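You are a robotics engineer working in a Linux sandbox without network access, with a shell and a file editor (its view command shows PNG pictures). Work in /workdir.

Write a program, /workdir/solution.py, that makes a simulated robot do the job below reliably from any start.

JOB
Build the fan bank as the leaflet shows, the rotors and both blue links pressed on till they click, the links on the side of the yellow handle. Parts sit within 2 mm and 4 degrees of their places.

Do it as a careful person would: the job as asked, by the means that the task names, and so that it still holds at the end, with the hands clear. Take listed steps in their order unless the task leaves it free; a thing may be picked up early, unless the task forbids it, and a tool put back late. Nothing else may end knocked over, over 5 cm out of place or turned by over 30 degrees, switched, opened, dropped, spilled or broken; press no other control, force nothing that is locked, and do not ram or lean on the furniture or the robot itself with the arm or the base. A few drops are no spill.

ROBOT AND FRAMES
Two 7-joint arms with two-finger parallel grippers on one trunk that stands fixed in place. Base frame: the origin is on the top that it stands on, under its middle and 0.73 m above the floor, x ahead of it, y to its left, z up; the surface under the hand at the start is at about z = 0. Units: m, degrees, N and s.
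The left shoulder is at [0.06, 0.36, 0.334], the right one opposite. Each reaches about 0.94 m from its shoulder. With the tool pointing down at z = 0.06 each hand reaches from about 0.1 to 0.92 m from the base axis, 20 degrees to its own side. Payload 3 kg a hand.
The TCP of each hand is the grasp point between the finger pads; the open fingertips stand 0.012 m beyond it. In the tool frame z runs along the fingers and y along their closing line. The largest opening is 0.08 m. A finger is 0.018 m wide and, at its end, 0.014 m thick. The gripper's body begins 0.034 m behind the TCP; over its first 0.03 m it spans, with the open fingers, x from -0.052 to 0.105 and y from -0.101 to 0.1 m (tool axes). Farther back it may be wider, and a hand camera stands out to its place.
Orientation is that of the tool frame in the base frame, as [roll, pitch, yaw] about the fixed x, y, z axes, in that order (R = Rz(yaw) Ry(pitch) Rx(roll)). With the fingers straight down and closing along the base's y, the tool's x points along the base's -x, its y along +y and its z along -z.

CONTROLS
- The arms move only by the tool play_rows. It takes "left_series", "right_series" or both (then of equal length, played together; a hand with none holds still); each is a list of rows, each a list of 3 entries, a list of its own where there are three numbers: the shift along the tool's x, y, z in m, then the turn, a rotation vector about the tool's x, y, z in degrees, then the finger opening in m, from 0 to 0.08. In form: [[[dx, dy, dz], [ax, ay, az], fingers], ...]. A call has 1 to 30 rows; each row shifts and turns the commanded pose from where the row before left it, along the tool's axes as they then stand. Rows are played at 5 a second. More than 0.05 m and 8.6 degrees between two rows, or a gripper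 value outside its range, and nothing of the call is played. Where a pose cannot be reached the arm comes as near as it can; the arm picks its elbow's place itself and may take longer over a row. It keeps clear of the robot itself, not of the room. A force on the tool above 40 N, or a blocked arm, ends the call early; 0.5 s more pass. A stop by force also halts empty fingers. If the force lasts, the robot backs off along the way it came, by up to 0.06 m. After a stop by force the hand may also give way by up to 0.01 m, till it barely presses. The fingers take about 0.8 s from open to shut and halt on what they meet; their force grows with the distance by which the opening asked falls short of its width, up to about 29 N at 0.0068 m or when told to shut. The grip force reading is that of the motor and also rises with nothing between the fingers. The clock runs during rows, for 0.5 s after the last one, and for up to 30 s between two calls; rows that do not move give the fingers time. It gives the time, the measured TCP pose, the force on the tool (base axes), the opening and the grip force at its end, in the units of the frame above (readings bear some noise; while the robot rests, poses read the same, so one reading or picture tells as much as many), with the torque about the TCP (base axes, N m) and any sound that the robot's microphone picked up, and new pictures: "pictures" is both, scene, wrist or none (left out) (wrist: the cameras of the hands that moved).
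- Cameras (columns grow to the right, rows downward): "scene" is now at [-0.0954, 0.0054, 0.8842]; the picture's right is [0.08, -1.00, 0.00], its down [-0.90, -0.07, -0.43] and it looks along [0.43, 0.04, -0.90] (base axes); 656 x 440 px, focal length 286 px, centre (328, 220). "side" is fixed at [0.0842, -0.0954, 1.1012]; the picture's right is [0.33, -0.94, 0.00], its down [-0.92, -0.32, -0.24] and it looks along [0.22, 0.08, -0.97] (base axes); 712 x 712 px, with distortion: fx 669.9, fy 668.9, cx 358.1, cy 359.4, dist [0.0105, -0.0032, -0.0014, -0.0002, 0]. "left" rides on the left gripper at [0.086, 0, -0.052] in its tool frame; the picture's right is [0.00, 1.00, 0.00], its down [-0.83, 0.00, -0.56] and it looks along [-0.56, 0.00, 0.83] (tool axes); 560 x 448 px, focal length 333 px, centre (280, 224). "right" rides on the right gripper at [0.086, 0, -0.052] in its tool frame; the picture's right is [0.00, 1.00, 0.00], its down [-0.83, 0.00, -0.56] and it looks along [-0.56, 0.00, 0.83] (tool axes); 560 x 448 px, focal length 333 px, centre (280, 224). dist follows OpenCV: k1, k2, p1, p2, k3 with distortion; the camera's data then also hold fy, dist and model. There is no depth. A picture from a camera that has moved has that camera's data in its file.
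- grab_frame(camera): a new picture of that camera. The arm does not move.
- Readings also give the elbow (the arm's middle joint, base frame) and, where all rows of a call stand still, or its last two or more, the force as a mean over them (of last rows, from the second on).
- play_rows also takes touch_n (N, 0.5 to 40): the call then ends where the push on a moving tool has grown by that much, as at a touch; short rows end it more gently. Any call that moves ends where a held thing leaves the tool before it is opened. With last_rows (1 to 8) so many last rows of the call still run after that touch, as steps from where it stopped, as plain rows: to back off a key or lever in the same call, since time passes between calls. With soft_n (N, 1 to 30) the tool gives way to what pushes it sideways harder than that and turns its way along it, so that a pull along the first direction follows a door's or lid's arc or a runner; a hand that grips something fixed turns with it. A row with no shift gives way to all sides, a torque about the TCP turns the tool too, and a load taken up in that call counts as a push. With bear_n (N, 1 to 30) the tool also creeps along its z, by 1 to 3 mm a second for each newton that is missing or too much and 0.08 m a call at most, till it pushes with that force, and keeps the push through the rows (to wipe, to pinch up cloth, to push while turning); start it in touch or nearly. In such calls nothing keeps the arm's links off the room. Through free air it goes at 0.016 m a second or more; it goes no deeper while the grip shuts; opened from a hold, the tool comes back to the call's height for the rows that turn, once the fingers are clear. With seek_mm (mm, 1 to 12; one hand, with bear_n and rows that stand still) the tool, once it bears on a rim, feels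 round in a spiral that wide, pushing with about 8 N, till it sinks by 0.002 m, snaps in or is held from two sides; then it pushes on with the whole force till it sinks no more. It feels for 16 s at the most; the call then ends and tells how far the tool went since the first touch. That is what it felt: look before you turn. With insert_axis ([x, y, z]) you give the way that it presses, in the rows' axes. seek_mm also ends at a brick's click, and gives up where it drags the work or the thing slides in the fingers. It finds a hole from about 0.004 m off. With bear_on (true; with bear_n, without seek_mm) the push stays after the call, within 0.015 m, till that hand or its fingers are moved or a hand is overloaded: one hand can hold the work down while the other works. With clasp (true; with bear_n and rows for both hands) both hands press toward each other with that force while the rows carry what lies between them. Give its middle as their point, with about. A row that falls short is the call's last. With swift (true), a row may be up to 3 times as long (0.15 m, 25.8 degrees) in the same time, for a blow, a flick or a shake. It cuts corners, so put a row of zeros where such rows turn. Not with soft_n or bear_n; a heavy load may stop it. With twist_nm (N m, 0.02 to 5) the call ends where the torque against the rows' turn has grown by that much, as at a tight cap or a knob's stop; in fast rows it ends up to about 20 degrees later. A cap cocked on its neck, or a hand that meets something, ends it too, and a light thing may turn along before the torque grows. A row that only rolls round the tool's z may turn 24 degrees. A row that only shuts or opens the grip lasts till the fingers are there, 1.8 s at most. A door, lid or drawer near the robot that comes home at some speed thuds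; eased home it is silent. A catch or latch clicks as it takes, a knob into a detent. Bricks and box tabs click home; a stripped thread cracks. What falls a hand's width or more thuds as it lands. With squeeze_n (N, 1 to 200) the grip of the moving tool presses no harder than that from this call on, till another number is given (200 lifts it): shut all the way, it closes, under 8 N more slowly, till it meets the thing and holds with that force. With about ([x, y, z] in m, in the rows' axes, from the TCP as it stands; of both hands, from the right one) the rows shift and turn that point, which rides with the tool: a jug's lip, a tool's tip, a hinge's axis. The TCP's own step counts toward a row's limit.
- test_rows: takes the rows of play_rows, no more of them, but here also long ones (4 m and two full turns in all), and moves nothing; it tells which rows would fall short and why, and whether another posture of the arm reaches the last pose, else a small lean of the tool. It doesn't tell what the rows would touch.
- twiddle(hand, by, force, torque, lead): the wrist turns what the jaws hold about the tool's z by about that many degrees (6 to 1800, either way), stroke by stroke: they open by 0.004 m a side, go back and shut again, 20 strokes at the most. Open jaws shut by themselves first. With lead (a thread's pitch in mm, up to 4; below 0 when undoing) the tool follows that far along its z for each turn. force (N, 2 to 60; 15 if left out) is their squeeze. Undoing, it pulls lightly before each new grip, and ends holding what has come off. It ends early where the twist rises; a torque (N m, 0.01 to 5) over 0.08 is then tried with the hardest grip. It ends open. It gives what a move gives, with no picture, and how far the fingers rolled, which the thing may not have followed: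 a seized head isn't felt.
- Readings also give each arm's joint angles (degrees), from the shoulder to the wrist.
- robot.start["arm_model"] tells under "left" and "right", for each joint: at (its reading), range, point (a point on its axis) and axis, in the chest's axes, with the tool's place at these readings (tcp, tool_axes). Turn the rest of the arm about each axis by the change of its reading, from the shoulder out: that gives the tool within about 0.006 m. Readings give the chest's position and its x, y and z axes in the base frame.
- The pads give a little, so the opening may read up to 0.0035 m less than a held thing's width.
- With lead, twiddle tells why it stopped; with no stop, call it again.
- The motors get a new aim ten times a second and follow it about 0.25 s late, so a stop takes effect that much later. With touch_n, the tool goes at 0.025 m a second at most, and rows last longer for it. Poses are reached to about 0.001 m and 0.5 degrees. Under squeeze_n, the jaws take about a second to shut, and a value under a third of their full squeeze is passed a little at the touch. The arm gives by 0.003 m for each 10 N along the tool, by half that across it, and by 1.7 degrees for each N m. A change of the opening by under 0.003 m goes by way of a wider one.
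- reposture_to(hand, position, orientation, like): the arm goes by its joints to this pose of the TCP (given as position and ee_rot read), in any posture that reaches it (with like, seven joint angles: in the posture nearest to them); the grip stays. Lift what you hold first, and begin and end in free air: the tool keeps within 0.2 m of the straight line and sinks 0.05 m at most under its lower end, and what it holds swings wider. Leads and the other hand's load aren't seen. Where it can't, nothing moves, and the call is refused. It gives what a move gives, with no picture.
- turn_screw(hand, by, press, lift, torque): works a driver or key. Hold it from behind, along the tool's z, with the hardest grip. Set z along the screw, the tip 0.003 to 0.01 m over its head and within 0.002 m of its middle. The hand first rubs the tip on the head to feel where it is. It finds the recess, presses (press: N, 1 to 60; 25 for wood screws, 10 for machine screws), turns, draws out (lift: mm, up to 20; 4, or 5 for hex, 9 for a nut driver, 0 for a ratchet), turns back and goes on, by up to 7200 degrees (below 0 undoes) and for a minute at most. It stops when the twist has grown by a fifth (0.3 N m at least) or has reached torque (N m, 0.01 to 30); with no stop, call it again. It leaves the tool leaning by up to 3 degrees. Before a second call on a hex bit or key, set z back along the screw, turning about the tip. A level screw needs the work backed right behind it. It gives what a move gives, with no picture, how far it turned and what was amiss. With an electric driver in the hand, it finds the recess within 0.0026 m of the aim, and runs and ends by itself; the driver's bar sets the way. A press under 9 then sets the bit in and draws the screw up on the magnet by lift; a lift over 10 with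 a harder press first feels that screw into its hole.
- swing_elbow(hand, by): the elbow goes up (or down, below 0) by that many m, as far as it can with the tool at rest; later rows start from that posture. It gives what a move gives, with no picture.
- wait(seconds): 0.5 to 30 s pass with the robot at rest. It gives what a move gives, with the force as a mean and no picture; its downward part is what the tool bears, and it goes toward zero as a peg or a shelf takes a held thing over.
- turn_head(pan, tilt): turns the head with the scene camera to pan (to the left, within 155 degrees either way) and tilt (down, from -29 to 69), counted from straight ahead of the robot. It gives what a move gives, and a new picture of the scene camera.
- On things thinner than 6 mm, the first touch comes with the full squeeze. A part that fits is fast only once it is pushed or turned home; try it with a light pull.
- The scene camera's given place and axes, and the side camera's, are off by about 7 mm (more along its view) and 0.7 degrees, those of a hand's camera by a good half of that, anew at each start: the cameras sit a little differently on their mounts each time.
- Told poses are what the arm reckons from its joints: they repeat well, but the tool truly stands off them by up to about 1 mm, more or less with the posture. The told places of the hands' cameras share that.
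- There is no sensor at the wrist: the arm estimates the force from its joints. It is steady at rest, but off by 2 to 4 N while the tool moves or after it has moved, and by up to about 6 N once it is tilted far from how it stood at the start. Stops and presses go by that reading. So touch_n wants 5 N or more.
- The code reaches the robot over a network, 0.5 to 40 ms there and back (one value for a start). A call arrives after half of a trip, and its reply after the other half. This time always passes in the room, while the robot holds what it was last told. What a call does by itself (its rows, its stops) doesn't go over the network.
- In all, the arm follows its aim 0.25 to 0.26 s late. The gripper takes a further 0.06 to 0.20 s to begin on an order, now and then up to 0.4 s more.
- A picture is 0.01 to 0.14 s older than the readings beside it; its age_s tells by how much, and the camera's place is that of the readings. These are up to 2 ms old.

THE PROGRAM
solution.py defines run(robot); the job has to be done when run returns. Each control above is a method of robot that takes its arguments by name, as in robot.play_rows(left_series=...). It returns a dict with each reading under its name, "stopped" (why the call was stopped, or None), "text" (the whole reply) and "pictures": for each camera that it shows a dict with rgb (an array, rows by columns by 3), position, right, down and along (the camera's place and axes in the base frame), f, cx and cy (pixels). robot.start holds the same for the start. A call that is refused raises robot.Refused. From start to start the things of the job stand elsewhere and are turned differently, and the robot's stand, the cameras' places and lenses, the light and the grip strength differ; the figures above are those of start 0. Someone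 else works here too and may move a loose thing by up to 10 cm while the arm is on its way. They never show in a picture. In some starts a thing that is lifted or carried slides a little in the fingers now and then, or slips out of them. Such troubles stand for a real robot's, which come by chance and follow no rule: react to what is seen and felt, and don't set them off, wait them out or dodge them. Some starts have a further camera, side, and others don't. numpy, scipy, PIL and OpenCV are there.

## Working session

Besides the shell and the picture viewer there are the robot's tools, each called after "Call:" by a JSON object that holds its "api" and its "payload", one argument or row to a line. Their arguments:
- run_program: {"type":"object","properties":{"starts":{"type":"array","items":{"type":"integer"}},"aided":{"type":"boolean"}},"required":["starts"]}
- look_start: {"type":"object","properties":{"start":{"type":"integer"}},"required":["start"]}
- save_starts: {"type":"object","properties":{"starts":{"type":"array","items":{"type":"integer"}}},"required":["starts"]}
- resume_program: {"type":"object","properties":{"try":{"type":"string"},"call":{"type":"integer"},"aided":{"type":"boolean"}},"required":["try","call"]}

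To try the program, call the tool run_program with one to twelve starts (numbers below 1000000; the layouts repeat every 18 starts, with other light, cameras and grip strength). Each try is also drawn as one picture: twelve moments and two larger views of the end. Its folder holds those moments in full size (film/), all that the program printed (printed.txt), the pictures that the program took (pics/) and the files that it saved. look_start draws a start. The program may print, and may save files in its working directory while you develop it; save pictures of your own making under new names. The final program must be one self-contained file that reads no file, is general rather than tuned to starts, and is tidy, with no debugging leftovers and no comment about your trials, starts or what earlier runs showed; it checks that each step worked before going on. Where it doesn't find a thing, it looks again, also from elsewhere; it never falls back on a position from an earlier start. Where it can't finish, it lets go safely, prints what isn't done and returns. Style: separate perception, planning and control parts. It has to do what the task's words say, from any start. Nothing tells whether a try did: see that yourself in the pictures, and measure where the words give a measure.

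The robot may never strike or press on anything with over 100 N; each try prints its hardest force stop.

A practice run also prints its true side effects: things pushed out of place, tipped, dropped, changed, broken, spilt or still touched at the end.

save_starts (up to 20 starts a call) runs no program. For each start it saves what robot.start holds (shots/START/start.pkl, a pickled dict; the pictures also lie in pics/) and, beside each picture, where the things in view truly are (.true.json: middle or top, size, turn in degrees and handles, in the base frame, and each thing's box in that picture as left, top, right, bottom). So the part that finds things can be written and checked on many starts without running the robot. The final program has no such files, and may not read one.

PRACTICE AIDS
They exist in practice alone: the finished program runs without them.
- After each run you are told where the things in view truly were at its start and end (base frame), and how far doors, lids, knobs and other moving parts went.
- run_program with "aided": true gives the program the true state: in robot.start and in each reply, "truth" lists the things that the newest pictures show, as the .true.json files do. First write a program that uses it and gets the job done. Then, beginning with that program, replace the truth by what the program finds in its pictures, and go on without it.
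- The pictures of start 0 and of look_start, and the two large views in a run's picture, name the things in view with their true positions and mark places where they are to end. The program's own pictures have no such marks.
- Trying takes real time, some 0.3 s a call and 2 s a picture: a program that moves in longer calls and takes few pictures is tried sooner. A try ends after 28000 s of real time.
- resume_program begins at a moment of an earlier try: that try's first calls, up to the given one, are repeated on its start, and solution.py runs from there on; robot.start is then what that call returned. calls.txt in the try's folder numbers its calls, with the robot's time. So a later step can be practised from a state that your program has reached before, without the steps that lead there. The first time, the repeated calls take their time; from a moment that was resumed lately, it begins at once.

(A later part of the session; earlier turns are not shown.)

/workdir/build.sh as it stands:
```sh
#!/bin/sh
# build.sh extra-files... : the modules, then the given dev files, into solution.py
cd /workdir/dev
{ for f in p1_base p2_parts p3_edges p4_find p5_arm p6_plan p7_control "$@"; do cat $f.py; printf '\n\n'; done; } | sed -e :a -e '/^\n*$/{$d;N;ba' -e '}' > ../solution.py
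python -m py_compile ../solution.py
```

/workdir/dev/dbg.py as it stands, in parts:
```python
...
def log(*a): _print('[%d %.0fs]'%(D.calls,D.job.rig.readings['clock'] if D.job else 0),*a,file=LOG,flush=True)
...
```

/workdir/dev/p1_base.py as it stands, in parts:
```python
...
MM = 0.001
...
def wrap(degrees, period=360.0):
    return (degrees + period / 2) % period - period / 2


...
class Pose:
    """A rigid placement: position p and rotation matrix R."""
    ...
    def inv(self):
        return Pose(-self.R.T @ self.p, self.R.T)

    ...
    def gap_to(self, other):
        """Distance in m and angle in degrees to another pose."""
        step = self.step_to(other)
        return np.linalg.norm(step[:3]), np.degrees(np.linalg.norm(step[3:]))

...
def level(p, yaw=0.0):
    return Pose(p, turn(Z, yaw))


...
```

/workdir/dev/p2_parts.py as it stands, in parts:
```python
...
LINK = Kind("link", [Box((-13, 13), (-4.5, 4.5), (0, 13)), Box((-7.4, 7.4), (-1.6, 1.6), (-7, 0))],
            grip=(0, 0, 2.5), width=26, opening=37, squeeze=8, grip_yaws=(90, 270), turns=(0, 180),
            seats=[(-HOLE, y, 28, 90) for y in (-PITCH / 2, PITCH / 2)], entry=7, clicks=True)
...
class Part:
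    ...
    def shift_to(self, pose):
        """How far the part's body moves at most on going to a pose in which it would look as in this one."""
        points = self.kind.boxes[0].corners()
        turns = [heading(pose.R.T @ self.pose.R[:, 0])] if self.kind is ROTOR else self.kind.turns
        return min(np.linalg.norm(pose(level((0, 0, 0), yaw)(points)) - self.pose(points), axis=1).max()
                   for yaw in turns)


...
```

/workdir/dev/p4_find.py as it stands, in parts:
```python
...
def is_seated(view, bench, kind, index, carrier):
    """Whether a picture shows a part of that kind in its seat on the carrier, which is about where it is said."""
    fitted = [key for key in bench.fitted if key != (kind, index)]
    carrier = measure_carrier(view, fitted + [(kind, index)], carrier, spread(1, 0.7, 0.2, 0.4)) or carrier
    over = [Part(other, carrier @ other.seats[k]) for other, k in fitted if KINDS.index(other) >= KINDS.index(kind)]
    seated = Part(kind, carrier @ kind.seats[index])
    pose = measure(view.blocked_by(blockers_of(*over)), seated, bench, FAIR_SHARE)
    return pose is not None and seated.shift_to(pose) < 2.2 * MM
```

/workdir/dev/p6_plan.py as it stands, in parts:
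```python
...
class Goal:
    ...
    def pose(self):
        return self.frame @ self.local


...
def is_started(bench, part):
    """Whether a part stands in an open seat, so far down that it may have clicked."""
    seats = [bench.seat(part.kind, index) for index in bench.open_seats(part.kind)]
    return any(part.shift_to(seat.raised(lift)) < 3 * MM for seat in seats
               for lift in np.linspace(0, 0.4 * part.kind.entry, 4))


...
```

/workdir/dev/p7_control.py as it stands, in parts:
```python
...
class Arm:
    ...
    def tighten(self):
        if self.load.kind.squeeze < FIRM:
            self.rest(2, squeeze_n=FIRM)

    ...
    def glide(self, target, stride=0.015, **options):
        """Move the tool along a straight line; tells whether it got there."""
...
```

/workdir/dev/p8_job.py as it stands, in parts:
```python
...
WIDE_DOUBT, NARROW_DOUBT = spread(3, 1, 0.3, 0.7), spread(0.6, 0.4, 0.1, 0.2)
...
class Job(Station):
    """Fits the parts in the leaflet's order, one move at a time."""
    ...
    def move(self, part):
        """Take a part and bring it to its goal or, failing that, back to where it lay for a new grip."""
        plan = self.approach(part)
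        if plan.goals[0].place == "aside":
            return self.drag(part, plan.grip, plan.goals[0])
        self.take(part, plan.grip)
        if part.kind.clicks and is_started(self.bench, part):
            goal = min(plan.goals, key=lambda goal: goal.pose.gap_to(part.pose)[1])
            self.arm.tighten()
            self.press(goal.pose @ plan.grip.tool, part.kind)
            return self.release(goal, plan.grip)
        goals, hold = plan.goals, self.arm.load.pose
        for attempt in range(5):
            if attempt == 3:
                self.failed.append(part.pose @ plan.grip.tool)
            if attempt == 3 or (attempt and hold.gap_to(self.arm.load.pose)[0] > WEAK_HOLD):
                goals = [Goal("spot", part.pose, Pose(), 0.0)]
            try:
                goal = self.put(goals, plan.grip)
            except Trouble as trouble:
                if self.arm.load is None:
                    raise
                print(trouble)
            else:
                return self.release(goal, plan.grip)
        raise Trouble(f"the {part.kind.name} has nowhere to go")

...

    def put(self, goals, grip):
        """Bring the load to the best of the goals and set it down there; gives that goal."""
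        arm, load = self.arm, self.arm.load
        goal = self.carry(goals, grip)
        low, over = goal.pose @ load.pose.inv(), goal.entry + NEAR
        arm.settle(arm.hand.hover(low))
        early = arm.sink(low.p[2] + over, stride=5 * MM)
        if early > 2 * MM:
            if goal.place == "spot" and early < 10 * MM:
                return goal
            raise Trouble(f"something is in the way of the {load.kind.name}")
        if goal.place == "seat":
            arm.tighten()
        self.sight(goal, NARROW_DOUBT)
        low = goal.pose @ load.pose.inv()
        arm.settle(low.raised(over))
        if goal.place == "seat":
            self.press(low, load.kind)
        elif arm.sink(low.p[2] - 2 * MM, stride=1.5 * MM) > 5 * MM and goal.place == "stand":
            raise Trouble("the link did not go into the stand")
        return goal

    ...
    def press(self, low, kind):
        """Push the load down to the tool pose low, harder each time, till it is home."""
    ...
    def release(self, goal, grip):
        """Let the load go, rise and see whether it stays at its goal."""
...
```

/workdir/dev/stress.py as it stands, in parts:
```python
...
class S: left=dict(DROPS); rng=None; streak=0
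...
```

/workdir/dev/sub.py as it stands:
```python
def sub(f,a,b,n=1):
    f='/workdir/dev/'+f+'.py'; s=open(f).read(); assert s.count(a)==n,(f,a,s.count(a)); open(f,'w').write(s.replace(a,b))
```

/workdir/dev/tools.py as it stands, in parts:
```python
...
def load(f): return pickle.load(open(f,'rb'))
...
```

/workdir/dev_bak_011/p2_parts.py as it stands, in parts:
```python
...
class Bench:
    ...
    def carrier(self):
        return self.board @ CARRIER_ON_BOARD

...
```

```bash
cd /workdir && cat dev/p3_edges.py dev/tools.py dev/env.py
```

```text
# ======================================================================================
# Perception: pictures, and fitting the edges of a model to them
# ======================================================================================

CHANNELS = {
    "r": lambda r, g, b: r,
    "g": lambda r, g, b: g,
    "b": lambda r, g, b: b,
    "light": lambda r, g, b: (r + g + b) / 3,
    "white": lambda r, g, b: np.minimum(r, b),
    "red": lambda r, g, b: r - 0.7 * g - 0.3 * b,
    "blue": lambda r, g, b: b - np.maximum(r, g),
    "yellow": lambda r, g, b: (r + g) / 2 - b,
    "gold": lambda r, g, b: np.minimum(r, 1.25 * g) - 1.5 * b,
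    "pink": lambda r, g, b: (r + b) / 2 - g,
    "teal": lambda r, g, b: g - r,
}

# The first and last hue in degrees, and the least saturation.
COLOURS = {"teal": (155, 202, 0.22), "blue": (207, 250, 0.33), "pale blue": (209, 250, 0.13),
           "yellow": (40, 65, 0.55), "pale yellow": (43, 65, 0.33), "red": (345, 381, 0.45)}

# The share of a model's visible outlines that a picture must bear out: to find the thing, to confirm it where
# it was put, and to follow it where it has just been seen.
GOOD_SHARE, FAIR_SHARE, WEAK_SHARE = 0.55, 0.45, 0.33


class View:
    """One picture with the pose of its camera and the bodies that block its sight."""

    def __init__(self, picture, camera=None, blockers=()):
        self.rgb = np.asarray(picture["rgb"])
        self.camera = camera or told_camera(picture)
        self.focal = np.array([picture["f"], picture.get("fy", picture["f"])], float)
        self.centre = np.array([picture["cx"], picture["cy"]], float) - 0.5
        self.dist = np.array(picture.get("dist", np.zeros(5)), float)
        self.blockers = list(blockers)
        self._channels = {}

    def blocked_by(self, blockers):
        """The same view with more bodies in its way, each a pose and a solid."""
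        view = copy.copy(self)
        view.blockers = self.blockers + blockers
        return view

    def within(self, frame):
        """The same view for poses that are given in this frame."""
        view, back = copy.copy(self), frame.inv()
        view.camera, view.blockers = back @ self.camera, [(back @ pose, solid) for pose, solid in self.blockers]
        return view

    def channel(self, name):
        if name not in self._channels:
            mixed = CHANNELS[name](*cv2.split(self.rgb.astype(np.float32)))
            self._channels[name] = cv2.GaussianBlur(mixed, (0, 0), 0.7)
        return self._channels[name]

    def mask(self, colour):
        first, last, least = COLOURS[colour]
        smooth = cv2.GaussianBlur(self.rgb.astype(np.float32) / 255, (0, 0), 0.8)
        hue, saturation, value = cv2.split(cv2.cvtColor(smooth, cv2.COLOR_RGB2HSV))
        return ((hue - first) % 360 < last - first) & (saturation > least) & (value > 0.1)

    def depth(self, points):
        return self.camera.inv()(points)[..., 2]

    def project(self, points, camera=None):
        local = (camera or self.camera).inv()(points)
        depth = np.maximum(local[..., 2], 1e-3)
        x, y = local[..., 0] / depth, local[..., 1] / depth
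        if self.dist.any():
            k1, k2, p1, p2, k3 = self.dist
            r2 = np.minimum(x * x + y * y, 2.0)
            gain = 1 + r2 * (k1 + r2 * (k2 + r2 * k3))
            x, y = (x * gain + 2 * p1 * x * y + p2 * (r2 + 2 * x * x),
                    y * gain + 2 * p2 * x * y + p1 * (r2 + 2 * y * y))
        return np.stack([x, y], -1) * self.focal + self.centre

    def rays(self, pixels):
        K = np.array([[self.focal[0], 0, self.centre[0]], [0, self.focal[1], self.centre[1]], [0, 0, 1]])
        flat = cv2.undistortPoints(np.asarray(pixels, float).reshape(-1, 1, 2), K, self.dist)[:, 0]
        return unit(np.c_[flat, np.ones(len(flat))] @ self.camera.R.T)

    def on_plane(self, pixels, z):
        rays = self.rays(pixels)
        return self.camera.p + rays * ((z - self.camera.p[2]) / np.minimum(rays[:, 2:], -1e-3))

    def sees(self, points, border=3.0):
        pixels = self.project(points)
        seen = np.all((pixels > border) & (pixels < np.array(self.rgb.shape[1::-1]) - 1 - border), 1)
        for pose, solid in self.blockers:
            back = pose.inv()
            seen &= ~solid.hides(back(self.camera.p), back(points), 1.0 * MM)
        return seen

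    def sample(self, channel, pixels):
        return ndimage.map_coordinates(self.channel(channel), [pixels[..., 1], pixels[..., 0]],
                                       order=1, mode="nearest")


def told_camera(picture):
    axes = np.stack([picture["right"], picture["down"], picture["along"]], 1)
    return Pose(picture["position"], Rotation.from_matrix(axes).as_matrix())


class Outline:
    """The outline of a convex cloud of model points, along which a colour channel steps.

    sign is 1 where the channel is higher inside and -1 where it is lower. Of "this or that" channel the steeper
    step counts, and with no channel any step.
    keep picks the stretches that can be trusted; behind lists solids of the same part that may hide it.
    """

    def __init__(self, vertices, channel=None, sign=1, keep=None, behind=(), spacing=3.0):
        self.vertices, self.channel, self.sign = vertices, channel, sign
        self.keep, self.behind, self.spacing = keep, behind, spacing

    def at(self, pose):
        """The same outline in a frame in which its part has this pose."""
        behind = [Solid(pose(solid.vertices)) for solid in self.behind]
        keep = self.keep and (lambda points: self.keep(pose.inv()(points)))
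        return Outline(pose(self.vertices), self.channel, self.sign, keep, behind, self.spacing)

    def unsigned(self):
        return Outline(self.vertices, None, 1, self.keep, self.behind, self.spacing)

    def hidden_by(self, solids):
        return Outline(self.vertices, self.channel, self.sign, self.keep, [*self.behind, *solids], self.spacing)

    def trace(self, view, pose):
        """Visible points of the outline, in the part's frame, with their outward normals in the picture."""
        world = pose(self.vertices)
        if view.depth(world).min() < 0.005:
            return np.zeros((0, 3)), np.zeros((0, 2))
        pixels = view.project(world)
        ring = cv2.convexHull(pixels.astype(np.float32), returnPoints=False)[:, 0]
        after = np.roll(ring, -1)
        sides = pixels[after] - pixels[ring]
        ends = np.r_[0, np.cumsum(np.linalg.norm(sides, axis=1))]
        count = int(np.clip(ends[-1] / self.spacing, 12, 300))
        at = (np.arange(count) + 0.5) * ends[-1] / count
        k = np.clip(np.searchsorted(ends, at) - 1, 0, len(ring) - 1)
        share = ((at - ends[k]) / np.maximum(ends[k + 1] - ends[k], 1e-9))[:, None]
        points = self.vertices[ring[k]] * (1 - share) + self.vertices[after[k]] * share
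        normals = unit(sides[k][:, ::-1] * [1, -1])
        eye = pose.inv()(view.camera.p)
        seen = view.sees(pose(points))
        for solid in self.behind:
            seen &= ~solid.hides(eye, points, 0.5 * MM)
        if self.keep:
            seen &= self.keep(points)
        return points[seen], normals[seen]


def find_steps(view, outline, pixels, normals, reach):
    """Offset along each normal to the outline's colour step within reach, and how steep that step is."""
    offsets = np.arange(-reach - 1.5, reach + 1.51, 0.5)
    lines = pixels[:, None] + normals[:, None] * offsets[:, None]
    across = normals[:, None, ::-1] * [1, -1]

    def fall(channel):
        profile = sum(view.sample(channel, lines + side * across) for side in (-0.7, 0, 0.7)) / 3
        return (profile[:, :-4] - profile[:, 4:]) / 2

    if outline.channel:
        slope = np.max([outline.sign * fall(channel) for channel in outline.channel.split(" or ")], 0)
    else:
        slope = np.sqrt(sum(fall(channel) ** 2 for channel in "rgb") / 3)
    offsets = offsets[2:-2]
    inner = slope[:, 1:-1]
    peaks = np.where((inner >= slope[:, :-2]) & (inner >= slope[:, 2:]), inner, 0)
    best = (np.sqrt(np.maximum(peaks, 0)) / (1 + (offsets[1:-1] / reach) ** 2)).argmax(1)
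    rows = np.arange(len(best))
    a, b, c = (slope[rows, best + i] for i in range(3))
    fine = np.clip(0.5 * (a - c) / np.minimum(a - 2 * b + c, -1e-6), -0.5, 0.5)
    return offsets[best + 1] + 0.5 * fine, peaks[rows, best]


class Matches:
    """Points of a model's outlines, each with the place in a picture where its edge was found."""

    def __init__(self, view, outlines, pose, reach):
        self.view = view
        parts = [(np.zeros((0, 3)), np.zeros((0, 2)), np.zeros((0, 2)), np.zeros(0))]
        for outline in outlines:
            points, normals = outline.trace(view, pose)
            if len(points):
                pixels = view.project(pose(points))
                offset, steepness = find_steps(view, outline, pixels, normals, reach)
                parts.append((points, normals, pixels + normals * offset[:, None],
                              np.clip((steepness - 1.5) / 4.0, 0, 1)))
        self.points, self.normals, self.found, self.weights = map(np.concatenate, zip(*parts))

    def misses(self, pose, camera=None):
        """By how many pixels each point misses its edge."""
        return dot(self.view.project(pose(self.points), camera) - self.found, self.normals)


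class JointMatches:
    """The matches of one model in several pictures."""

    def __init__(self, views, outlines, pose, reach):
        self.each = [Matches(view, outlines, pose, reach) for view in views]
        self.weights = np.concatenate([matches.weights for matches in self.each])

    def misses(self, pose):
        return np.concatenate([matches.misses(pose) for matches in self.each])


def match(view, outlines, pose, reach):
    return (JointMatches if isinstance(view, list) else Matches)(view, outlines, pose, reach)


class Fit:
    """A model's pose with the share of its visible outlines that the picture bears out, to about slack pixels.

    Its evidence also counts how much is visible. In place of a view, a list of views may be given to any fit.
    """

    def __init__(self, view, outlines, pose, slack=1.1):
        matches = match(view, outlines, pose, round(1.6 * slack))
        self.pose = pose
        self.support = np.sqrt(matches.weights) * np.exp(-(matches.misses(pose) / slack) ** 2)
        self.share = self.support.sum() / max(len(self.support), 40)
        self.evidence = (self.support - 0.4).sum()
        self.good = self.share > GOOD_SHARE


def spread(shift, height, tilt, yaw):
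    """How far a guess may be off: sideways and up in mm, in tilt and yaw in degrees."""
    return np.r_[np.array([shift, shift, height]) * MM, np.radians([tilt, tilt, yaw])]


def robust_step(misses, weights, drift, doubt, reach):
    """The change of the unknowns that brings misses(change) near zero, leaving out stray edges.

    drift is how far the unknowns have come from their guess, and doubt how far that guess may be off.
    """
    count = len(doubt)
    base = misses(np.zeros(count))
    J = np.stack([(misses(1e-5 * e) - base) / 1e-5 for e in np.eye(count)], 1)
    prior, step = np.diag(1 / doubt ** 2), np.zeros(count)
    for cut in np.array([1.5, 1.0, 0.7, 0.6]) * reach:
        trust = weights * np.maximum(1 - ((base + J @ step) / cut) ** 2, 0) ** 2
        step = -np.linalg.solve(J.T @ (J * trust[:, None]) + prior, J.T @ (trust * base) + prior @ drift)
    return step


def fit_model(view, outlines, guess, doubt, reaches=(8, 5, 3, 2, 2), start=None):
    """Pull a model's outlines onto the picture's edges, looking for them so many pixels away in each round."""
    pose = start or guess
    for reach in reaches:
        matches = match(view, outlines, pose, reach)
        pose = pose.nudged(robust_step(lambda step: matches.misses(pose.nudged(step)), matches.weights,
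                                       guess.step_to(pose), doubt, reach))
    return Fit(view, outlines, pose)


def best_fit(view, outlines, guesses, doubt, merit=lambda fit: fit.share):
    """Fit from many guesses, going on with the better ones after each stage."""
    field = [(guess, None) for guess in guesses]
    for reaches in ((10, 6), (5, 3), (3, 2, 2)):
        field = [(guess, fit_model(view, outlines, guess, doubt, reaches, fit and fit.pose)) for guess, fit in field]
        field = sorted(field, key=lambda entry: -merit(entry[1]))[:max(3, len(field) // 3)]
    return field[0][1]
import pickle,glob,os,json,time,sys
np.set_printoptions(precision=2,suppress=True,linewidth=170)
def draw(view,outlines,pose,sc=2,box=None,im=None):
    im=cv2.resize(view.rgb[...,::-1],None,fx=sc,fy=sc,interpolation=cv2.INTER_CUBIC) if im is None else im[::-1,::-1].copy()
    m=Matches(view,outlines,pose,2); px=view.project(pose(m.points)); h=Fit(view,outlines,pose).support>0.4
    for p,ok in zip(px,h):
        q=(p+0.5)*sc-0.5
        cv2.circle(im,(int(q[0]*16),int(q[1]*16)),14,(0,255,0) if ok else (0,0,255),-1,cv2.LINE_AA,4)
    if box is not None and len(px):
        c=(px.min(0)+px.max(0))/2*sc; w,h=box
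        im=cv2.getRectSubPix(im,(w,h),(float(c[0]),float(c[1])))
    return im[::-1,::-1].copy()
def grid(ims,cols,name='a'):
    H=max(i.shape[0] for i in ims);W=max(i.shape[1] for i in ims)
    ims=[cv2.copyMakeBorder(i,0,H-i.shape[0],0,W-i.shape[1],0) for i in ims]
    while len(ims)%cols: ims.append(np.zeros_like(ims[0]))
    cv2.imwrite('/workdir/v/'+name+'.png',np.vstack([np.hstack(ims[i:i+cols]) for i in range(0,len(ims),cols)]))
def load(f): return pickle.load(open(f,'rb'))
def ps(p): return 'None' if p is None else '%s %s'%((p.p*1000).round(1),Rotation.from_matrix(p.R).as_euler('xyz',degrees=True).round(1))
def dp(a,b): return 'None' if b is None else 'd%s %s'%((a.step_to(b)[:3]*1000).round(1),np.degrees(a.step_to(b)[3:]).round(1))
def truth(s):
    th={}
    for f in glob.glob(f'/workdir/shots/{s%18}/pics/*.true.json'):
        for t in json.load(open(f))['things']: th[(t['name'],tuple(t['centre']))]=t
    return list(th.values())
class Shot:
    def __init__(s,run,n,mount=None):
        d=s.d=load('/workdir/runs/%s/v%03d.pkl'%(run,n)); s.tool=Pose(*d['tool']); s.w=d['w']; s.mount=mount or Pose(*d['mount'])
        s.view=View(d,s.tool@s.mount,finger_blockers(s.tool,s.w))
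        s.bench=b=Bench(Pose(*d['board']),Pose(*d['leaf'])); b.loose=[Part(KINDS[k],Pose(*p)) for k,p in d['loose']]
        if 'carrier' in d: b.carrier=Pose(*d['carrier'])
        b.fitted=[(KINDS[k],i) for k,i in d['fitted']]
        s.load=d['load'] and Part(KINDS[d['load'][0]],Pose(*d['load'][1]))
for f in ('p1_base','p2_parts','p3_edges','p4_find','p5_arm','p6_plan','tools'): exec(open(f'/workdir/dev/{f}.py').read())
```

```bash
cd /workdir && sed -n 184,202p runs/022_start601/log.txt; sed -n 292,340p runs/022_start601/log.txt; ls runs/022_start601 | head -30; cat runs/022_start601/printed.txt | tail -40
```

```text
[474 558s] DROP seat hover carrier [-41.3 -47.   47.7] [  0.1  -1.2 -89.7]
dropped on purpose
[479 563s] v83 stock L(475,-280,18/t90) L(259,-12,46/t0)
[479 563s]    TRUTH [('link', [-41, -47, 33], 0), ('link', [177, -313, 0], 90)]
[482 567s] v84 stock L(475,-280,18/t90) L(258,-11,47/t0)
[485 571s]   v85 LOCATE [258.3 -11.8  47.7] [ 2.3  1.4 82.9] 0.91   TRUE [259. -12.  52.] y83.0 t0
[485 571s] PLAN link [258.6 -11.6  47. ] [-0.   0.  82.8] left cost 0.5 lean 9 open 37 seat [ 45  11  15 148  11  28  43]
[490 581s]   v86 measure link [259.5 -11.8  47.2] [ 0.   0.  83.3] d[ 0.9 -0.2  0.1] [-0.   0.   0.5] 0.79   TRUE [259. -12.  52.] y83.0 t0
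[494 584s]     sink to 77.1 F7 left 0.0 F [-0.1  0.9  0.7]
[495 584s]   v87 follow link [259.4 -11.8  47.3] [ 0.1  0.  83.5] d[-0.1  0.   0.2] [-0.   0.   0.2] 0.81   TRUE [259. -12.  52.] y83.0 t0
[499 588s]     sink to 63.2 F7 left -0.4 F [0.3 0.6 1.2]
[500 590s]     grasp True 25.7 7.5
[502 592s]    ! play_rows heard: snap
[503 594s]     sink to 57.8 F7 left 3.7 F [-0.1  0.5  1.5]
[503 594s]     pressed link left -1.4 d[ 0.1 -0.8 -1.4] [ 0.1  0.2 -6.1]
[506 596s]   v88 carrier d[-0.4 -0.3 -0.1] [ 0.1 -0.  -0. ] 0.85
[506 596s]   v88 measure link [258.4 -11.9  47. ] [ 0.   0.  83.6] d[-0.1 -0.2  0.2] [-0.1  0.  -6.2] 0.90   TRUE [259. -12.  50.] y84.0 t0
[506 596s]   SEATED link 0
[511 602s] v89 stock L(475,-280,18/t89)
[750 886s]    TRUTH [('link', [-41, -47, 31], 0), ('link', [-42, 47, 33], 0)]
[753 891s] v130 stock L(258,82,47/t0)
[756 896s]   v131 LOCATE [258.8  83.1  49.1] [  2.6   4.3 -90.1] 0.94   TRUE [258.  82.  52.] y90.0 t0
[756 896s] PLAN link [258.8  83.1  49.1] [  2.6   4.3 -90.1] left cost 0.5 lean 7 open 37 seat [ 47   1   7 161   8  26  47]
[761 906s]   v132 confirm link [257.5  82.7  49. ] [  2.8   3.7 -89.2] d[-1.2 -0.4 -0.1] [-0.6 -0.2  0.9] 0.67   TRUE [258.  82.  52.] y90.0 t0
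[765 909s]     sink to 81.6 F7 left 0.4 F [-1.1  0.5  1.4]
[766 909s]   v133 confirm link [257.9  82.5  49. ] [  2.5   3.1 -88.5] d[ 0.4 -0.2  0. ] [-0.5  0.3  0.7] 0.59   TRUE [258.  82.  52.] y90.0 t0
[770 914s]     sink to 64.9 F7 left -0.7 F [-0.8  0.4  1.5]
[771 916s]     grasp True 25.7 7.0
[773 918s]    ! play_rows heard: snap
[774 919s]     sink to 57.8 F7 left 5.3 F [-0.8  0.8  1.9]
[774 919s]     pressed link left 0.2 d[-1.3 -0.9  0.2] [ 2.7 -2.5  2.1]
[777 921s]   v134 carrier d[-0.2  0.2  0.1] [-0.1 -0.2 -0. ] 0.75
[777 921s]   v134 measure link [258.5  82.2  47. ] [ 0.  -0.  92.7] d[ 0.1 -0.4  0. ] [0.1 0.2 3.1] 0.78   TRUE [258.  82.  50.] y92.0 t0
[777 921s]   SEATED link 1
[780 925s]   v135 FIND carrier d[ 0.1  0.1 -0.1] [-0.2 -0.1  0.1] 0.86
[780 925s]   v135 carrier d[0. 0. 0.] [-0. -0.  0.] 0.86
[780 925s]   v135 measure housing [299.3 -58.7  47.2] [ 0.  -0.  -0.1] d[ 0.  -0.1  0. ] [0.2 0.1 0.1] 0.85   TRUE [300. -58.  35.] y-180.0 t0
[780 925s]   SEATED housing 0
[780 925s]   v135 carrier d[0. 0. 0.] [-0. -0.  0.] 0.86
[780 925s]   v135 measure housing [299.6  35.3  46.6] [-0.  -0.  -0.2] d[-0.1 -0.1 -0.3] [0.2 0.  0. ] 0.92   TRUE [300.  36.  35.] y-180.0 t0
[780 925s]   SEATED housing 1
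[780 925s]   v135 carrier d[0. 0. 0.] [-0. -0.  0.] 0.86
[780 925s]   v135 measure housing [300.2 129.6  46.5] [-0.1 -0.  -0.1] d[ 0.1  0.2 -0.2] [0.1 0.1 0.1] 0.83   TRUE [300. 130.  35.] y0.0 t0
[780 925s]   SEATED housing 2
[780 925s]   v135 carrier d[0. 0. 0.] [-0. -0.  0.] 0.86
[780 925s]   v135 measure rotor [299.3 -59.   45.5] [ 0.  -0.  -0.2] d[ 0.  -0.4 -0.7] [ 0.2  0.1 -0. ] 0.92   TRUE [300. -58.  36.] y-60.0 t0
[780 925s]   SEATED rotor 0
[780 925s]   v135 carrier d[0. 0. 0.] [-0. -0.  0.] 0.86
[780 925s]   v135 measure rotor [299.5  35.3  44.8] [ 0.  -0.  -0.2] d[-0.2 -0.  -1.2] [ 0.2  0.1 -0. ] 0.91   TRUE [300.  36.  36.] y-30.0 t0
[780 925s]   SEATED rotor 1
[780 925s]   v135 carrier d[0. 0. 0.] [-0. -0.  0.] 0.86
[780 925s]   v135 measure rotor [300.1 129.3  46.4] [ 0.  -0.  -0.2] d[ 0.  -0.1  0.7] [ 0.2  0.1 -0. ] 0.88   TRUE [300. 130.  36.] y-31.0 t0
[780 925s]   SEATED rotor 2
[780 925s]   v135 carrier d[0. 0. 0.] [-0. -0.  0.] 0.86
[780 925s]   v135 measure link [257.1 -12.   46.7] [ 3.4  0.5 83.6] d[-1.1 -0.6 -0.3] [-0.2  3.4 -6.2] 0.85   TRUE [258. -12.  50.] y84.0 t0
[780 925s]   NOT SEATED link 0
[780 925s]   v135 carrier d[0. 0. 0.] [-0. -0.  0.] 0.86
[780 925s]   v135 measure link [257.6  82.2  46.5] [ 3.3 -0.1 91.8] d[-1.  -0.3 -0.2] [0.2 3.3 2.1] 0.79   TRUE [258.  82.  50.] y92.0 t0
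[780 925s]   SEATED link 1
[783 930s]   v136 FIND carrier d[ 0.1  0.2 -0.1] [-0.2  0.  -0. ] 0.87
[783 930s]   v136 carrier d[-0.  0. -0.] [-0.  0.  0.] 0.87
[783 930s]   v136 measure link [258.2 -11.6  47. ] [-0.   0.  83.6] d[-0.2 -0.4 -0. ] [ 0.2 -0.1 -6.1] 0.96   TRUE [258. -12.  50.] y84.0 t0
[783 930s]   SEATED link 0
The fan bank is built.
[786 934s] REAL 1091s cpu 140s
calls.txt
film
film.png
log.txt
pics
printed.txt
solution.py
v001.pkl
v002.pkl
v003.pkl
v004.pkl
v005.pkl
v006.pkl
v007.pkl
v008.pkl
v009.pkl
v010.pkl
v011.pkl
v012.pkl
v013.pkl
v014.pkl
v015.pkl
v016.pkl
v017.pkl
v018.pkl
v019.pkl
v020.pkl
v021.pkl
v022.pkl
v023.pkl
[362] dropped on purpose
[442] dropped on purpose
[475] dropped on purpose
[571] dropped on purpose
[601] dropped on purpose
[716] dropped on purpose
[746] dropped on purpose
[783] The fan bank is built.
```

```bash
cd /workdir && grep -h -B1 -E "SEATED" runs/019_*/log.txt runs/017_*/log.txt | grep measure | awk '{print $5}' | sort | uniq -c; grep -h -B1 -E "SEATED" runs/019_*/log.txt | grep "measure link" | head -60
```

```text
     24 dust
    144 housing
     96 link
    145 rotor
[451 519s]   v81 measure link [258.3  38.5  47. ] [ 0.1 -0.  89.6] d[ 0.3 -0.4 -0. ] [-0.  -0.1  0.1] 0.88   TRUE [258.  38.  50.] y90.0 t0
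[496 570s]   v88 measure link [259.  133.1  46.9] [-0.  0. 90.] d[-0.4  0.1  0.1] [-0.2 -0.1 -0. ] 0.80   TRUE [259. 132.  50.] y89.0 t0
[501 577s]   v89 measure link [258.1  38.6  47. ] [ 0.  -0.  89.3] d[-0.2 -0.3  0. ] [ 0.2 -0.  -0.3] 0.80   TRUE [258.  38.  50.] y90.0 t0
[501 577s]   v89 measure link [258.5 132.5  47. ] [ 0.   0.  89.4] d[-0.5 -0.4  0.3] [ 0.2 -0.  -0.2] 0.72   TRUE [259. 132.  50.] y89.0 t0
[357 399s]   v64 measure link [258.2  38.   47. ] [ 0.  -0.  89.9] d[-0.1  0.1  0.5] [-0.   0.1  0.3] 0.90   TRUE [259.  38.  50.] y-90.0 t0
[401 445s]   v71 measure link [258.1 131.8  46.9] [-0.  0. 90.] d[-0.5  0.6  0.4] [-0.2 -0.5  0.1] 0.92   TRUE [259. 132.  50.] y-90.0 t0
[404 448s]   v72 measure link [257.7  38.1  47. ] [ 0.   0.  89.9] d[-0.1  0.3  0.4] [-0.  -0.2  0.2] 0.61   TRUE [259.  38.  50.] y-90.0 t0
[404 448s]   v72 measure link [258.1 132.   47. ] [ 0.   0.  89.7] d[-0.3  0.2  0.4] [-0.  -0.2  0.1] 0.57   TRUE [259. 132.  50.] y-90.0 t0
[405 458s]   v68 measure link [ 258.4 -162.2   47. ] [ 0.  -0.  90.1] d[-0.8  0.1  0.7] [-0.1  0.2  0.1] 0.84   TRUE [ 259. -162.   50.] y90.0 t0
[532 605s]   v87 measure link [258.9 -67.8  47. ] [ 0.  -0.  90.2] d[-0.4  0.6  0.3] [-0.3 -0.   0.4] 0.86   TRUE [259. -68.  50.] y91.0 t0
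[536 609s]   v88 measure link [ 257.  -161.7   46.4] [ 3.7  0.6 89.9] d[-1.5 -0.1 -0.3] [-0.7  3.4  0.3] 0.85   TRUE [ 259. -162.   50.] y90.0 t0
[536 609s]   v88 measure link [257.6 -67.   46.7] [ 4.2 -0.3 90.6] d[-1.5  0.6 -0.2] [0.2 3.8 1. ] 0.77   TRUE [259. -68.  50.] y91.0 t0
[410 468s]   v68 measure link [258.6 -61.8  46.9] [ 0.  -0.  90.1] d[-0.3 -0.5  0.2] [ 0.  -0.2  0.3] 0.90   TRUE [259. -62.  50.] y90.0 t0
[492 552s]   v81 measure link [259.1  32.2  47. ] [ 0.  -0.  89.8] d[-0.2 -0.4  0.2] [-0.  -0.1 -0.1] 0.87   TRUE [259.  32.  50.] y90.0 t0
[495 556s]   v82 measure link [258.6 -61.5  47. ] [ 0.  -0.  89.8] d[-0.2 -0.1  0.4] [ 0.1 -0.1 -0.1] 0.52   TRUE [259. -62.  50.] y90.0 t0
[495 556s]   v82 measure link [258.8  31.8  47. ] [ 0.   0.  90.3] d[-0.1 -0.8  0.5] [ 0.1 -0.1  0.3] 0.51   TRUE [259.  32.  50.] y90.0 t0
[428 499s]   v78 measure link [258.  -62.   46.9] [ 0.   0.  89.6] d[ 0.1 -0.1  0.4] [ 0.2  0.1 -0.2] 0.91   TRUE [258. -62.  50.] y90.0 t0
[472 552s]   v85 measure link [258.4  32.2  47.2] [ 0.  -0.  89.5] d[-0.1 -0.2  0.3] [ 0.   0.1 -0.2] 0.80   TRUE [258.  32.  50.] y90.0 t0
[476 556s]   v86 measure link [258.1 -61.7  47. ] [ 0.  -0.  89.6] d[ 0.1 -0.2 -0.3] [ 0.2 -0.1 -0.3] 0.78   TRUE [258. -62.  50.] y90.0 t0
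[476 556s]   v86 measure link [257.9  32.5  47. ] [ 0.   0.  89.9] d[-0.2 -0.  -0. ] [ 0.2 -0.1 -0. ] 0.81   TRUE [258.  32.  50.] y90.0 t0
[482 566s]   v83 measure link [ 258.7 -162.    46.8] [-0.1  0.  90.3] d[-0.4  0.1  0.4] [-0.1 -0.2  0.1] 0.88   TRUE [ 259. -162.   50.] y90.0 t0
[570 665s]   v96 measure link [258.4 -68.1  46.9] [ 0.   0.  90.7] d[-0.2  0.3  0.4] [-0.1  0.1  0.5] 0.85   TRUE [259. -68.  50.] y91.0 t0
[574 670s]   v97 measure link [ 258.6 -161.9   47. ] [ 0.  -0.  89.7] d[-0.3  0.5  0.7] [-0.2 -0.1 -0.4] 0.52   TRUE [ 259. -162.   50.] y90.0 t0
[574 670s]   v97 measure link [258.5 -68.4  47. ] [ 0.   0.  90.5] d[-0.1  0.   0.4] [-0.2 -0.1  0.4] 0.51   TRUE [259. -68.  50.] y91.0 t0
[418 480s]   v76 measure link [258.7 -61.6  47.1] [ 0.1 -0.  90.8] d[ 0.4 -0.3  0. ] [ 0.1 -0.   0.6] 0.85   TRUE [259. -62.  50.] y90.0 t0
[500 569s]   v89 measure link [258.4  32.5  47. ] [ 0.  -0.  91.1] d[ 0.5 -0.1  0. ] [-0.  -0.1  0.7] 0.75   TRUE [258.  32.  50.] y90.0 t0
[504 573s]   v90 measure link [258.  -61.8  47. ] [ 0.  -0.  90.4] d[ 0.1 -0.4 -0. ] [-0.1  0.2  0.1] 0.86   TRUE [258. -62.  50.] y91.0 t0
[504 573s]   v90 measure link [257.4  32.6  47. ] [ 0. -0. 91.] d[ 0.   0.1 -0.2] [-0.1  0.2  0.7] 0.89   TRUE [258.  32.  50.] y90.0 t0
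[378 438s]   v64 measure link [ 208.5 -212.2   46.7] [ 0.  -0.  90.8] d[0.1 0.4 0.5] [ 0.1 -0.3  0.9] 0.89   TRUE [ 209. -212.   50.] y90.0 t0
[512 599s]   v83 measure link [ 209.8 -117.8   45.9] [ 0.5 -0.2 93.2] d[ 1.   0.3 -0.7] [-0.   0.3  3.3] 0.87   TRUE [ 209. -118.   50.] y91.0 t0
[515 602s]   v84 measure link [ 206.9 -212.1   46.8] [ 3.   0.2 89.7] d[-1.3  0.2 -0.2] [-0.3  2.5 -0.1] 0.83   TRUE [ 209. -212.   50.] y90.0 t0
[515 602s]   v84 measure link [ 207.3 -118.    47.1] [ 3.  -0.2 91.2] d[-1.2  0.2 -0.2] [0.1 2.5 1.4] 0.79   TRUE [ 209. -118.   50.] y91.0 t0
[536 638s]   v95 measure link [ 208.3 -112.1   46.9] [ 0.  0. 91.] d[ 0.   0.1 -0.2] [ 0.  -0.2  0.7] 0.81   TRUE [ 209. -112.   50.] y90.0 t0
[591 701s]   v102 measure link [208.4 -17.5  46.9] [-0.  -0.  90.5] d[ 0.1 -0.6 -0.7] [-0.1 -0.1  0.3] 0.94   TRUE [209. -18.  50.] y90.0 t0
[594 704s]   v103 measure link [ 208.6 -112.    47. ] [ 0.  -0.  90.5] d[-0.1 -0.4 -0.7] [-0.1  0.1  0.3] 0.53   TRUE [ 209. -112.   50.] y90.0 t0
[594 704s]   v103 measure link [208.1 -18.2  47. ] [ 0.   0.  90.6] d[-0.2 -0.5 -0.8] [-0.1  0.1  0.4] 0.53   TRUE [209. -18.  50.] y90.0 t0
[421 486s]   v75 measure link [259.1 -61.8  46.9] [ 0.   0.  90.7] d[-0.5  0.3  0.6] [ 0.  -0.   0.4] 0.85   TRUE [259. -62.  50.] y90.0 t0
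[530 604s]   v94 measure link [259.2  32.2  47. ] [ 0.   0.  89.8] d[-0.1  0.2  0.2] [ 0.2 -0.  -0.4] 0.83   TRUE [259.  32.  50.] y90.0 t0
[533 608s]   v95 measure link [257.9 -61.6  46.5] [ 4.   0.2 90. ] d[-1.4  0.3 -0.2] [-0.1  4.  -0.2] 0.80   TRUE [259. -62.  50.] y90.0 t0
[533 608s]   v95 measure link [257.7  32.2  46.4] [ 4.2  0.  90.4] d[-1.3  0.1 -0.2] [0.  4.2 0.1] 0.78   TRUE [259.  32.  50.] y90.0 t0
[402 471s]   v68 measure link [ 260.3 -162.1   45.4] [ 0.4  0.2 90.2] d[ 1.4  0.  -0.8] [-0.1  0.3  0.2] 0.91   TRUE [ 259. -162.   50.] y90.0 t0
[478 556s]   v81 measure link [258.5 -68.2  47. ] [ 0.  -0.  91.4] d[-0.2 -0.1  0.4] [ 0.2 -0.1  1.6] 0.67   TRUE [259. -68.  50.] y91.0 t0
[482 560s]   v82 measure link [ 257.4 -162.1   46.1] [ 4.  -0.1 90. ] d[-0.9  0.3 -0.2] [ 0.1  4.1 -0. ] 0.77   TRUE [ 259. -162.   50.] y90.0 t0
[482 560s]   v82 measure link [257.2 -68.3  46.1] [ 3.6  0.2 91.3] d[-1.   0.1 -0.1] [-0.2  3.8  1.2] 0.78   TRUE [259. -68.  50.] y91.0 t0
[457 536s]   v77 measure link [ 258.7 -162.1   47. ] [ 0.   0.  91.2] d[-0.1  0.2 -0.1] [-0.  -0.2  1.1] 0.87   TRUE [ 259. -162.   50.] y91.0 t0
[594 696s]   v99 measure link [258.4 -67.8  47. ] [ 0.   0.  90.8] d[-0.4 -0.   0.2] [-0.1 -0.1  0.7] 0.84   TRUE [259. -68.  50.] y91.0 t0
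[598 700s]   v100 measure link [ 258.6 -161.8   47. ] [ 0.  -0.  91.3] d[-0.3  0.3 -0. ] [ 0.  -0.2  1.1] 0.54   TRUE [ 259. -162.   50.] y91.0 t0
[598 700s]   v100 measure link [257.  -68.2  46.8] [ 5.5  0.3 92.1] d[-1.6 -0.1 -0.2] [-0.4  5.3  2. ] 0.70   TRUE [259. -68.  50.] y91.0 t0
```

```bash
cd /workdir && cp -r dev dev_bak_022 && python - <<'EOF'
exec(open('dev/sub.py').read())
sub('p8_job','''        if part.kind.clicks and is_started(self.bench, part):
            goal = min(plan.goals, key=lambda goal: goal.pose.gap_to(part.pose)[1])
            self.arm.tighten()
            self.press(goal.pose @ plan.grip.tool, part.kind)
            return self.release(goal, plan.grip)
''','''        if part.kind.clicks and is_started(self.bench, part):
            return self.release(self.drive_home(part, plan.goals), plan.grip)
''')
sub('p8_job','''    def put(self, goals, grip):
''','''    def drive_home(self, part, goals):
        """Set a held part straight in the seat in which it stands already and press it home; gives that goal."""
        arm, goal = self.arm, min(goals, key=lambda goal: goal.pose.gap_to(part.pose)[1])
        tool = arm.load.pose.inv()
        arm.tighten()
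        arm.glide(Pose((arm.pose @ arm.load.pose).p, goal.pose.R) @ tool, stride=MM)
        self.press(goal.pose @ tool, part.kind)
        return goal

    def put(self, goals, grip):
''')
sub('p4_find','''    return pose is not None and seated.shift_to(pose) < 2.2 * MM''','''    if pose is None or seated.shift_to(pose) > 2.2 * MM:
        return False
    return kind is not LINK or abs(wrap(pose.yaw - seated.pose.yaw, 180)) < 3''')
EOF
cat > dev/skew.py <<'EOF'
class K: left=1
_sight=Job.sight
def sight(job,goal,doubt):
    r=_sight(job,goal,doubt)
    if doubt is NARROW_DOUBT and goal.place=='seat' and job.arm.load.kind is LINK and K.left:
        K.left-=1; a=5.5 if int(abs(job.bench.carrier.p[:2].sum())*1e9)%2 else -5.5
        goal.local=goal.local@level((0,0,0),a); log('SKEW',a)
    return r
Job.sight=sight
S.left=7
EOF
./build.sh p8_job dbg stress2 skew; cat dev/stress.py dev/d_link.py dev/d_rest.py
```

```text
MOST_MOVES,MOST_TROUBLES=200,80
class S: left=dict(DROPS); rng=None; streak=0
def _target(job,kind,goals):
    r,b=S.rng,job.bench; here=job.arm.pose(job.arm.load.pose.p)
    if kind is LINK:
        zone=r.choice(['gap','gap','ribs','rail','bank','bank','rim','edge'])
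        xy={'gap':(r.uniform(142,170),r.uniform(-260,-120)),'ribs':(r.uniform(92,118),r.uniform(-262,-178)),
            'rail':(r.uniform(30,120),r.uniform(-95,-75)),'bank':(r.uniform(-105,-15),r.uniform(-140,60)),
            'rim':(r.choice([r.uniform(-128,-105),r.uniform(-15,5)]),r.uniform(-160,60)),
            'edge':[(r.uniform(142,160),r.uniform(-400,-270)),(r.uniform(-160,-142),r.uniform(-350,-100)),(r.uniform(-100,140),r.uniform(-420,-402))][r.integers(3)]}[zone]
        return zone,b.board(np.array([*xy,0])*MM)
    t=1-r.random()**1.7
    return 'path %.2f'%t,here+t*(goals[0].pose.p-here)+r.normal(size=3)*0.004
_carry=Job.carry
def carry(job,goals,grip):
    arm=job.arm; kind=arm.load.kind; S.streak=0
    S.rng=S.rng or np.random.default_rng(int(abs(job.bench.carrier.p[:2].sum())*1e9))
    done=len(kind.seats)-len(job.bench.open_seats(kind))
    if S.left[kind]>DROPS[kind]*(len(kind.seats)-1-done)/len(kind.seats) and goals[0].place!='spot' and (kind is not LINK or goals[0].place=='seat' or S.rng.random()<0.7):
        arm.rise()
        for k in range(60):
            if k%12==0: zone,p=_target(job,kind,goals)
            yaw=S.rng.uniform(-1,1)*(15+15*(k%12))
            if kind is not LINK and k%12<3 and zone[5:]>'0.5':
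                yaw=min((wrap((g.pose@arm.load.pose.inv()).yaw-arm.pose.yaw) for g in goals),key=abs)*float(zone[5:])
            tool=Pose(arm.pose.p,turn(Z,yaw)@arm.pose.R); tool=tool.shifted((p-tool(arm.load.pose.p))*[1,1,0])
            c,q=arm.planner.perch(arm.hand.hover(tool),arm.hand,arm.joints)
            if c<6: break
        if q is not None:
            arm.travel(q); S.left[kind]-=1
            log('DROP',kind.name,zone,ps(job.bench.board.inv()@arm.pose@arm.load.pose))
            arm.let_go(arm.width+0.008)
            raise Trouble('dropped on purpose')
    return _carry(job,goals,grip)
Job.carry=carry
_recover=Job.recover
def recover(job,place):
    S.streak+=1
    if S.streak>6: raise Unfinished('stuck')
    _recover(job,place)
    log('   TRUTH',[(t['name'].split()[-1],(np.array(t['centre'])*1000).round().astype(int).tolist(),t.get('tilt')) for t in job.rig.readings.get('truth') or [] if t['name'].split()[-1]==next((k for k in KINDS if job.bench.open_seats(k)),LINK).name.split()[-1]])
Job.recover=recover
_next=Job.next_part
def next_part(job,kind):
    if kind is LINK and not DROPS[LINK]: raise Unfinished('enough')
    return _next(job,kind)
Job.next_part=next_part
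SEARCH_POINTS=SEARCH_POINTS[:10]
DROPS={FILTER:0,HOUSING:0,ROTOR:0,LINK:6}
DROPS={FILTER:2,HOUSING:5,ROTOR:5,LINK:0}
```

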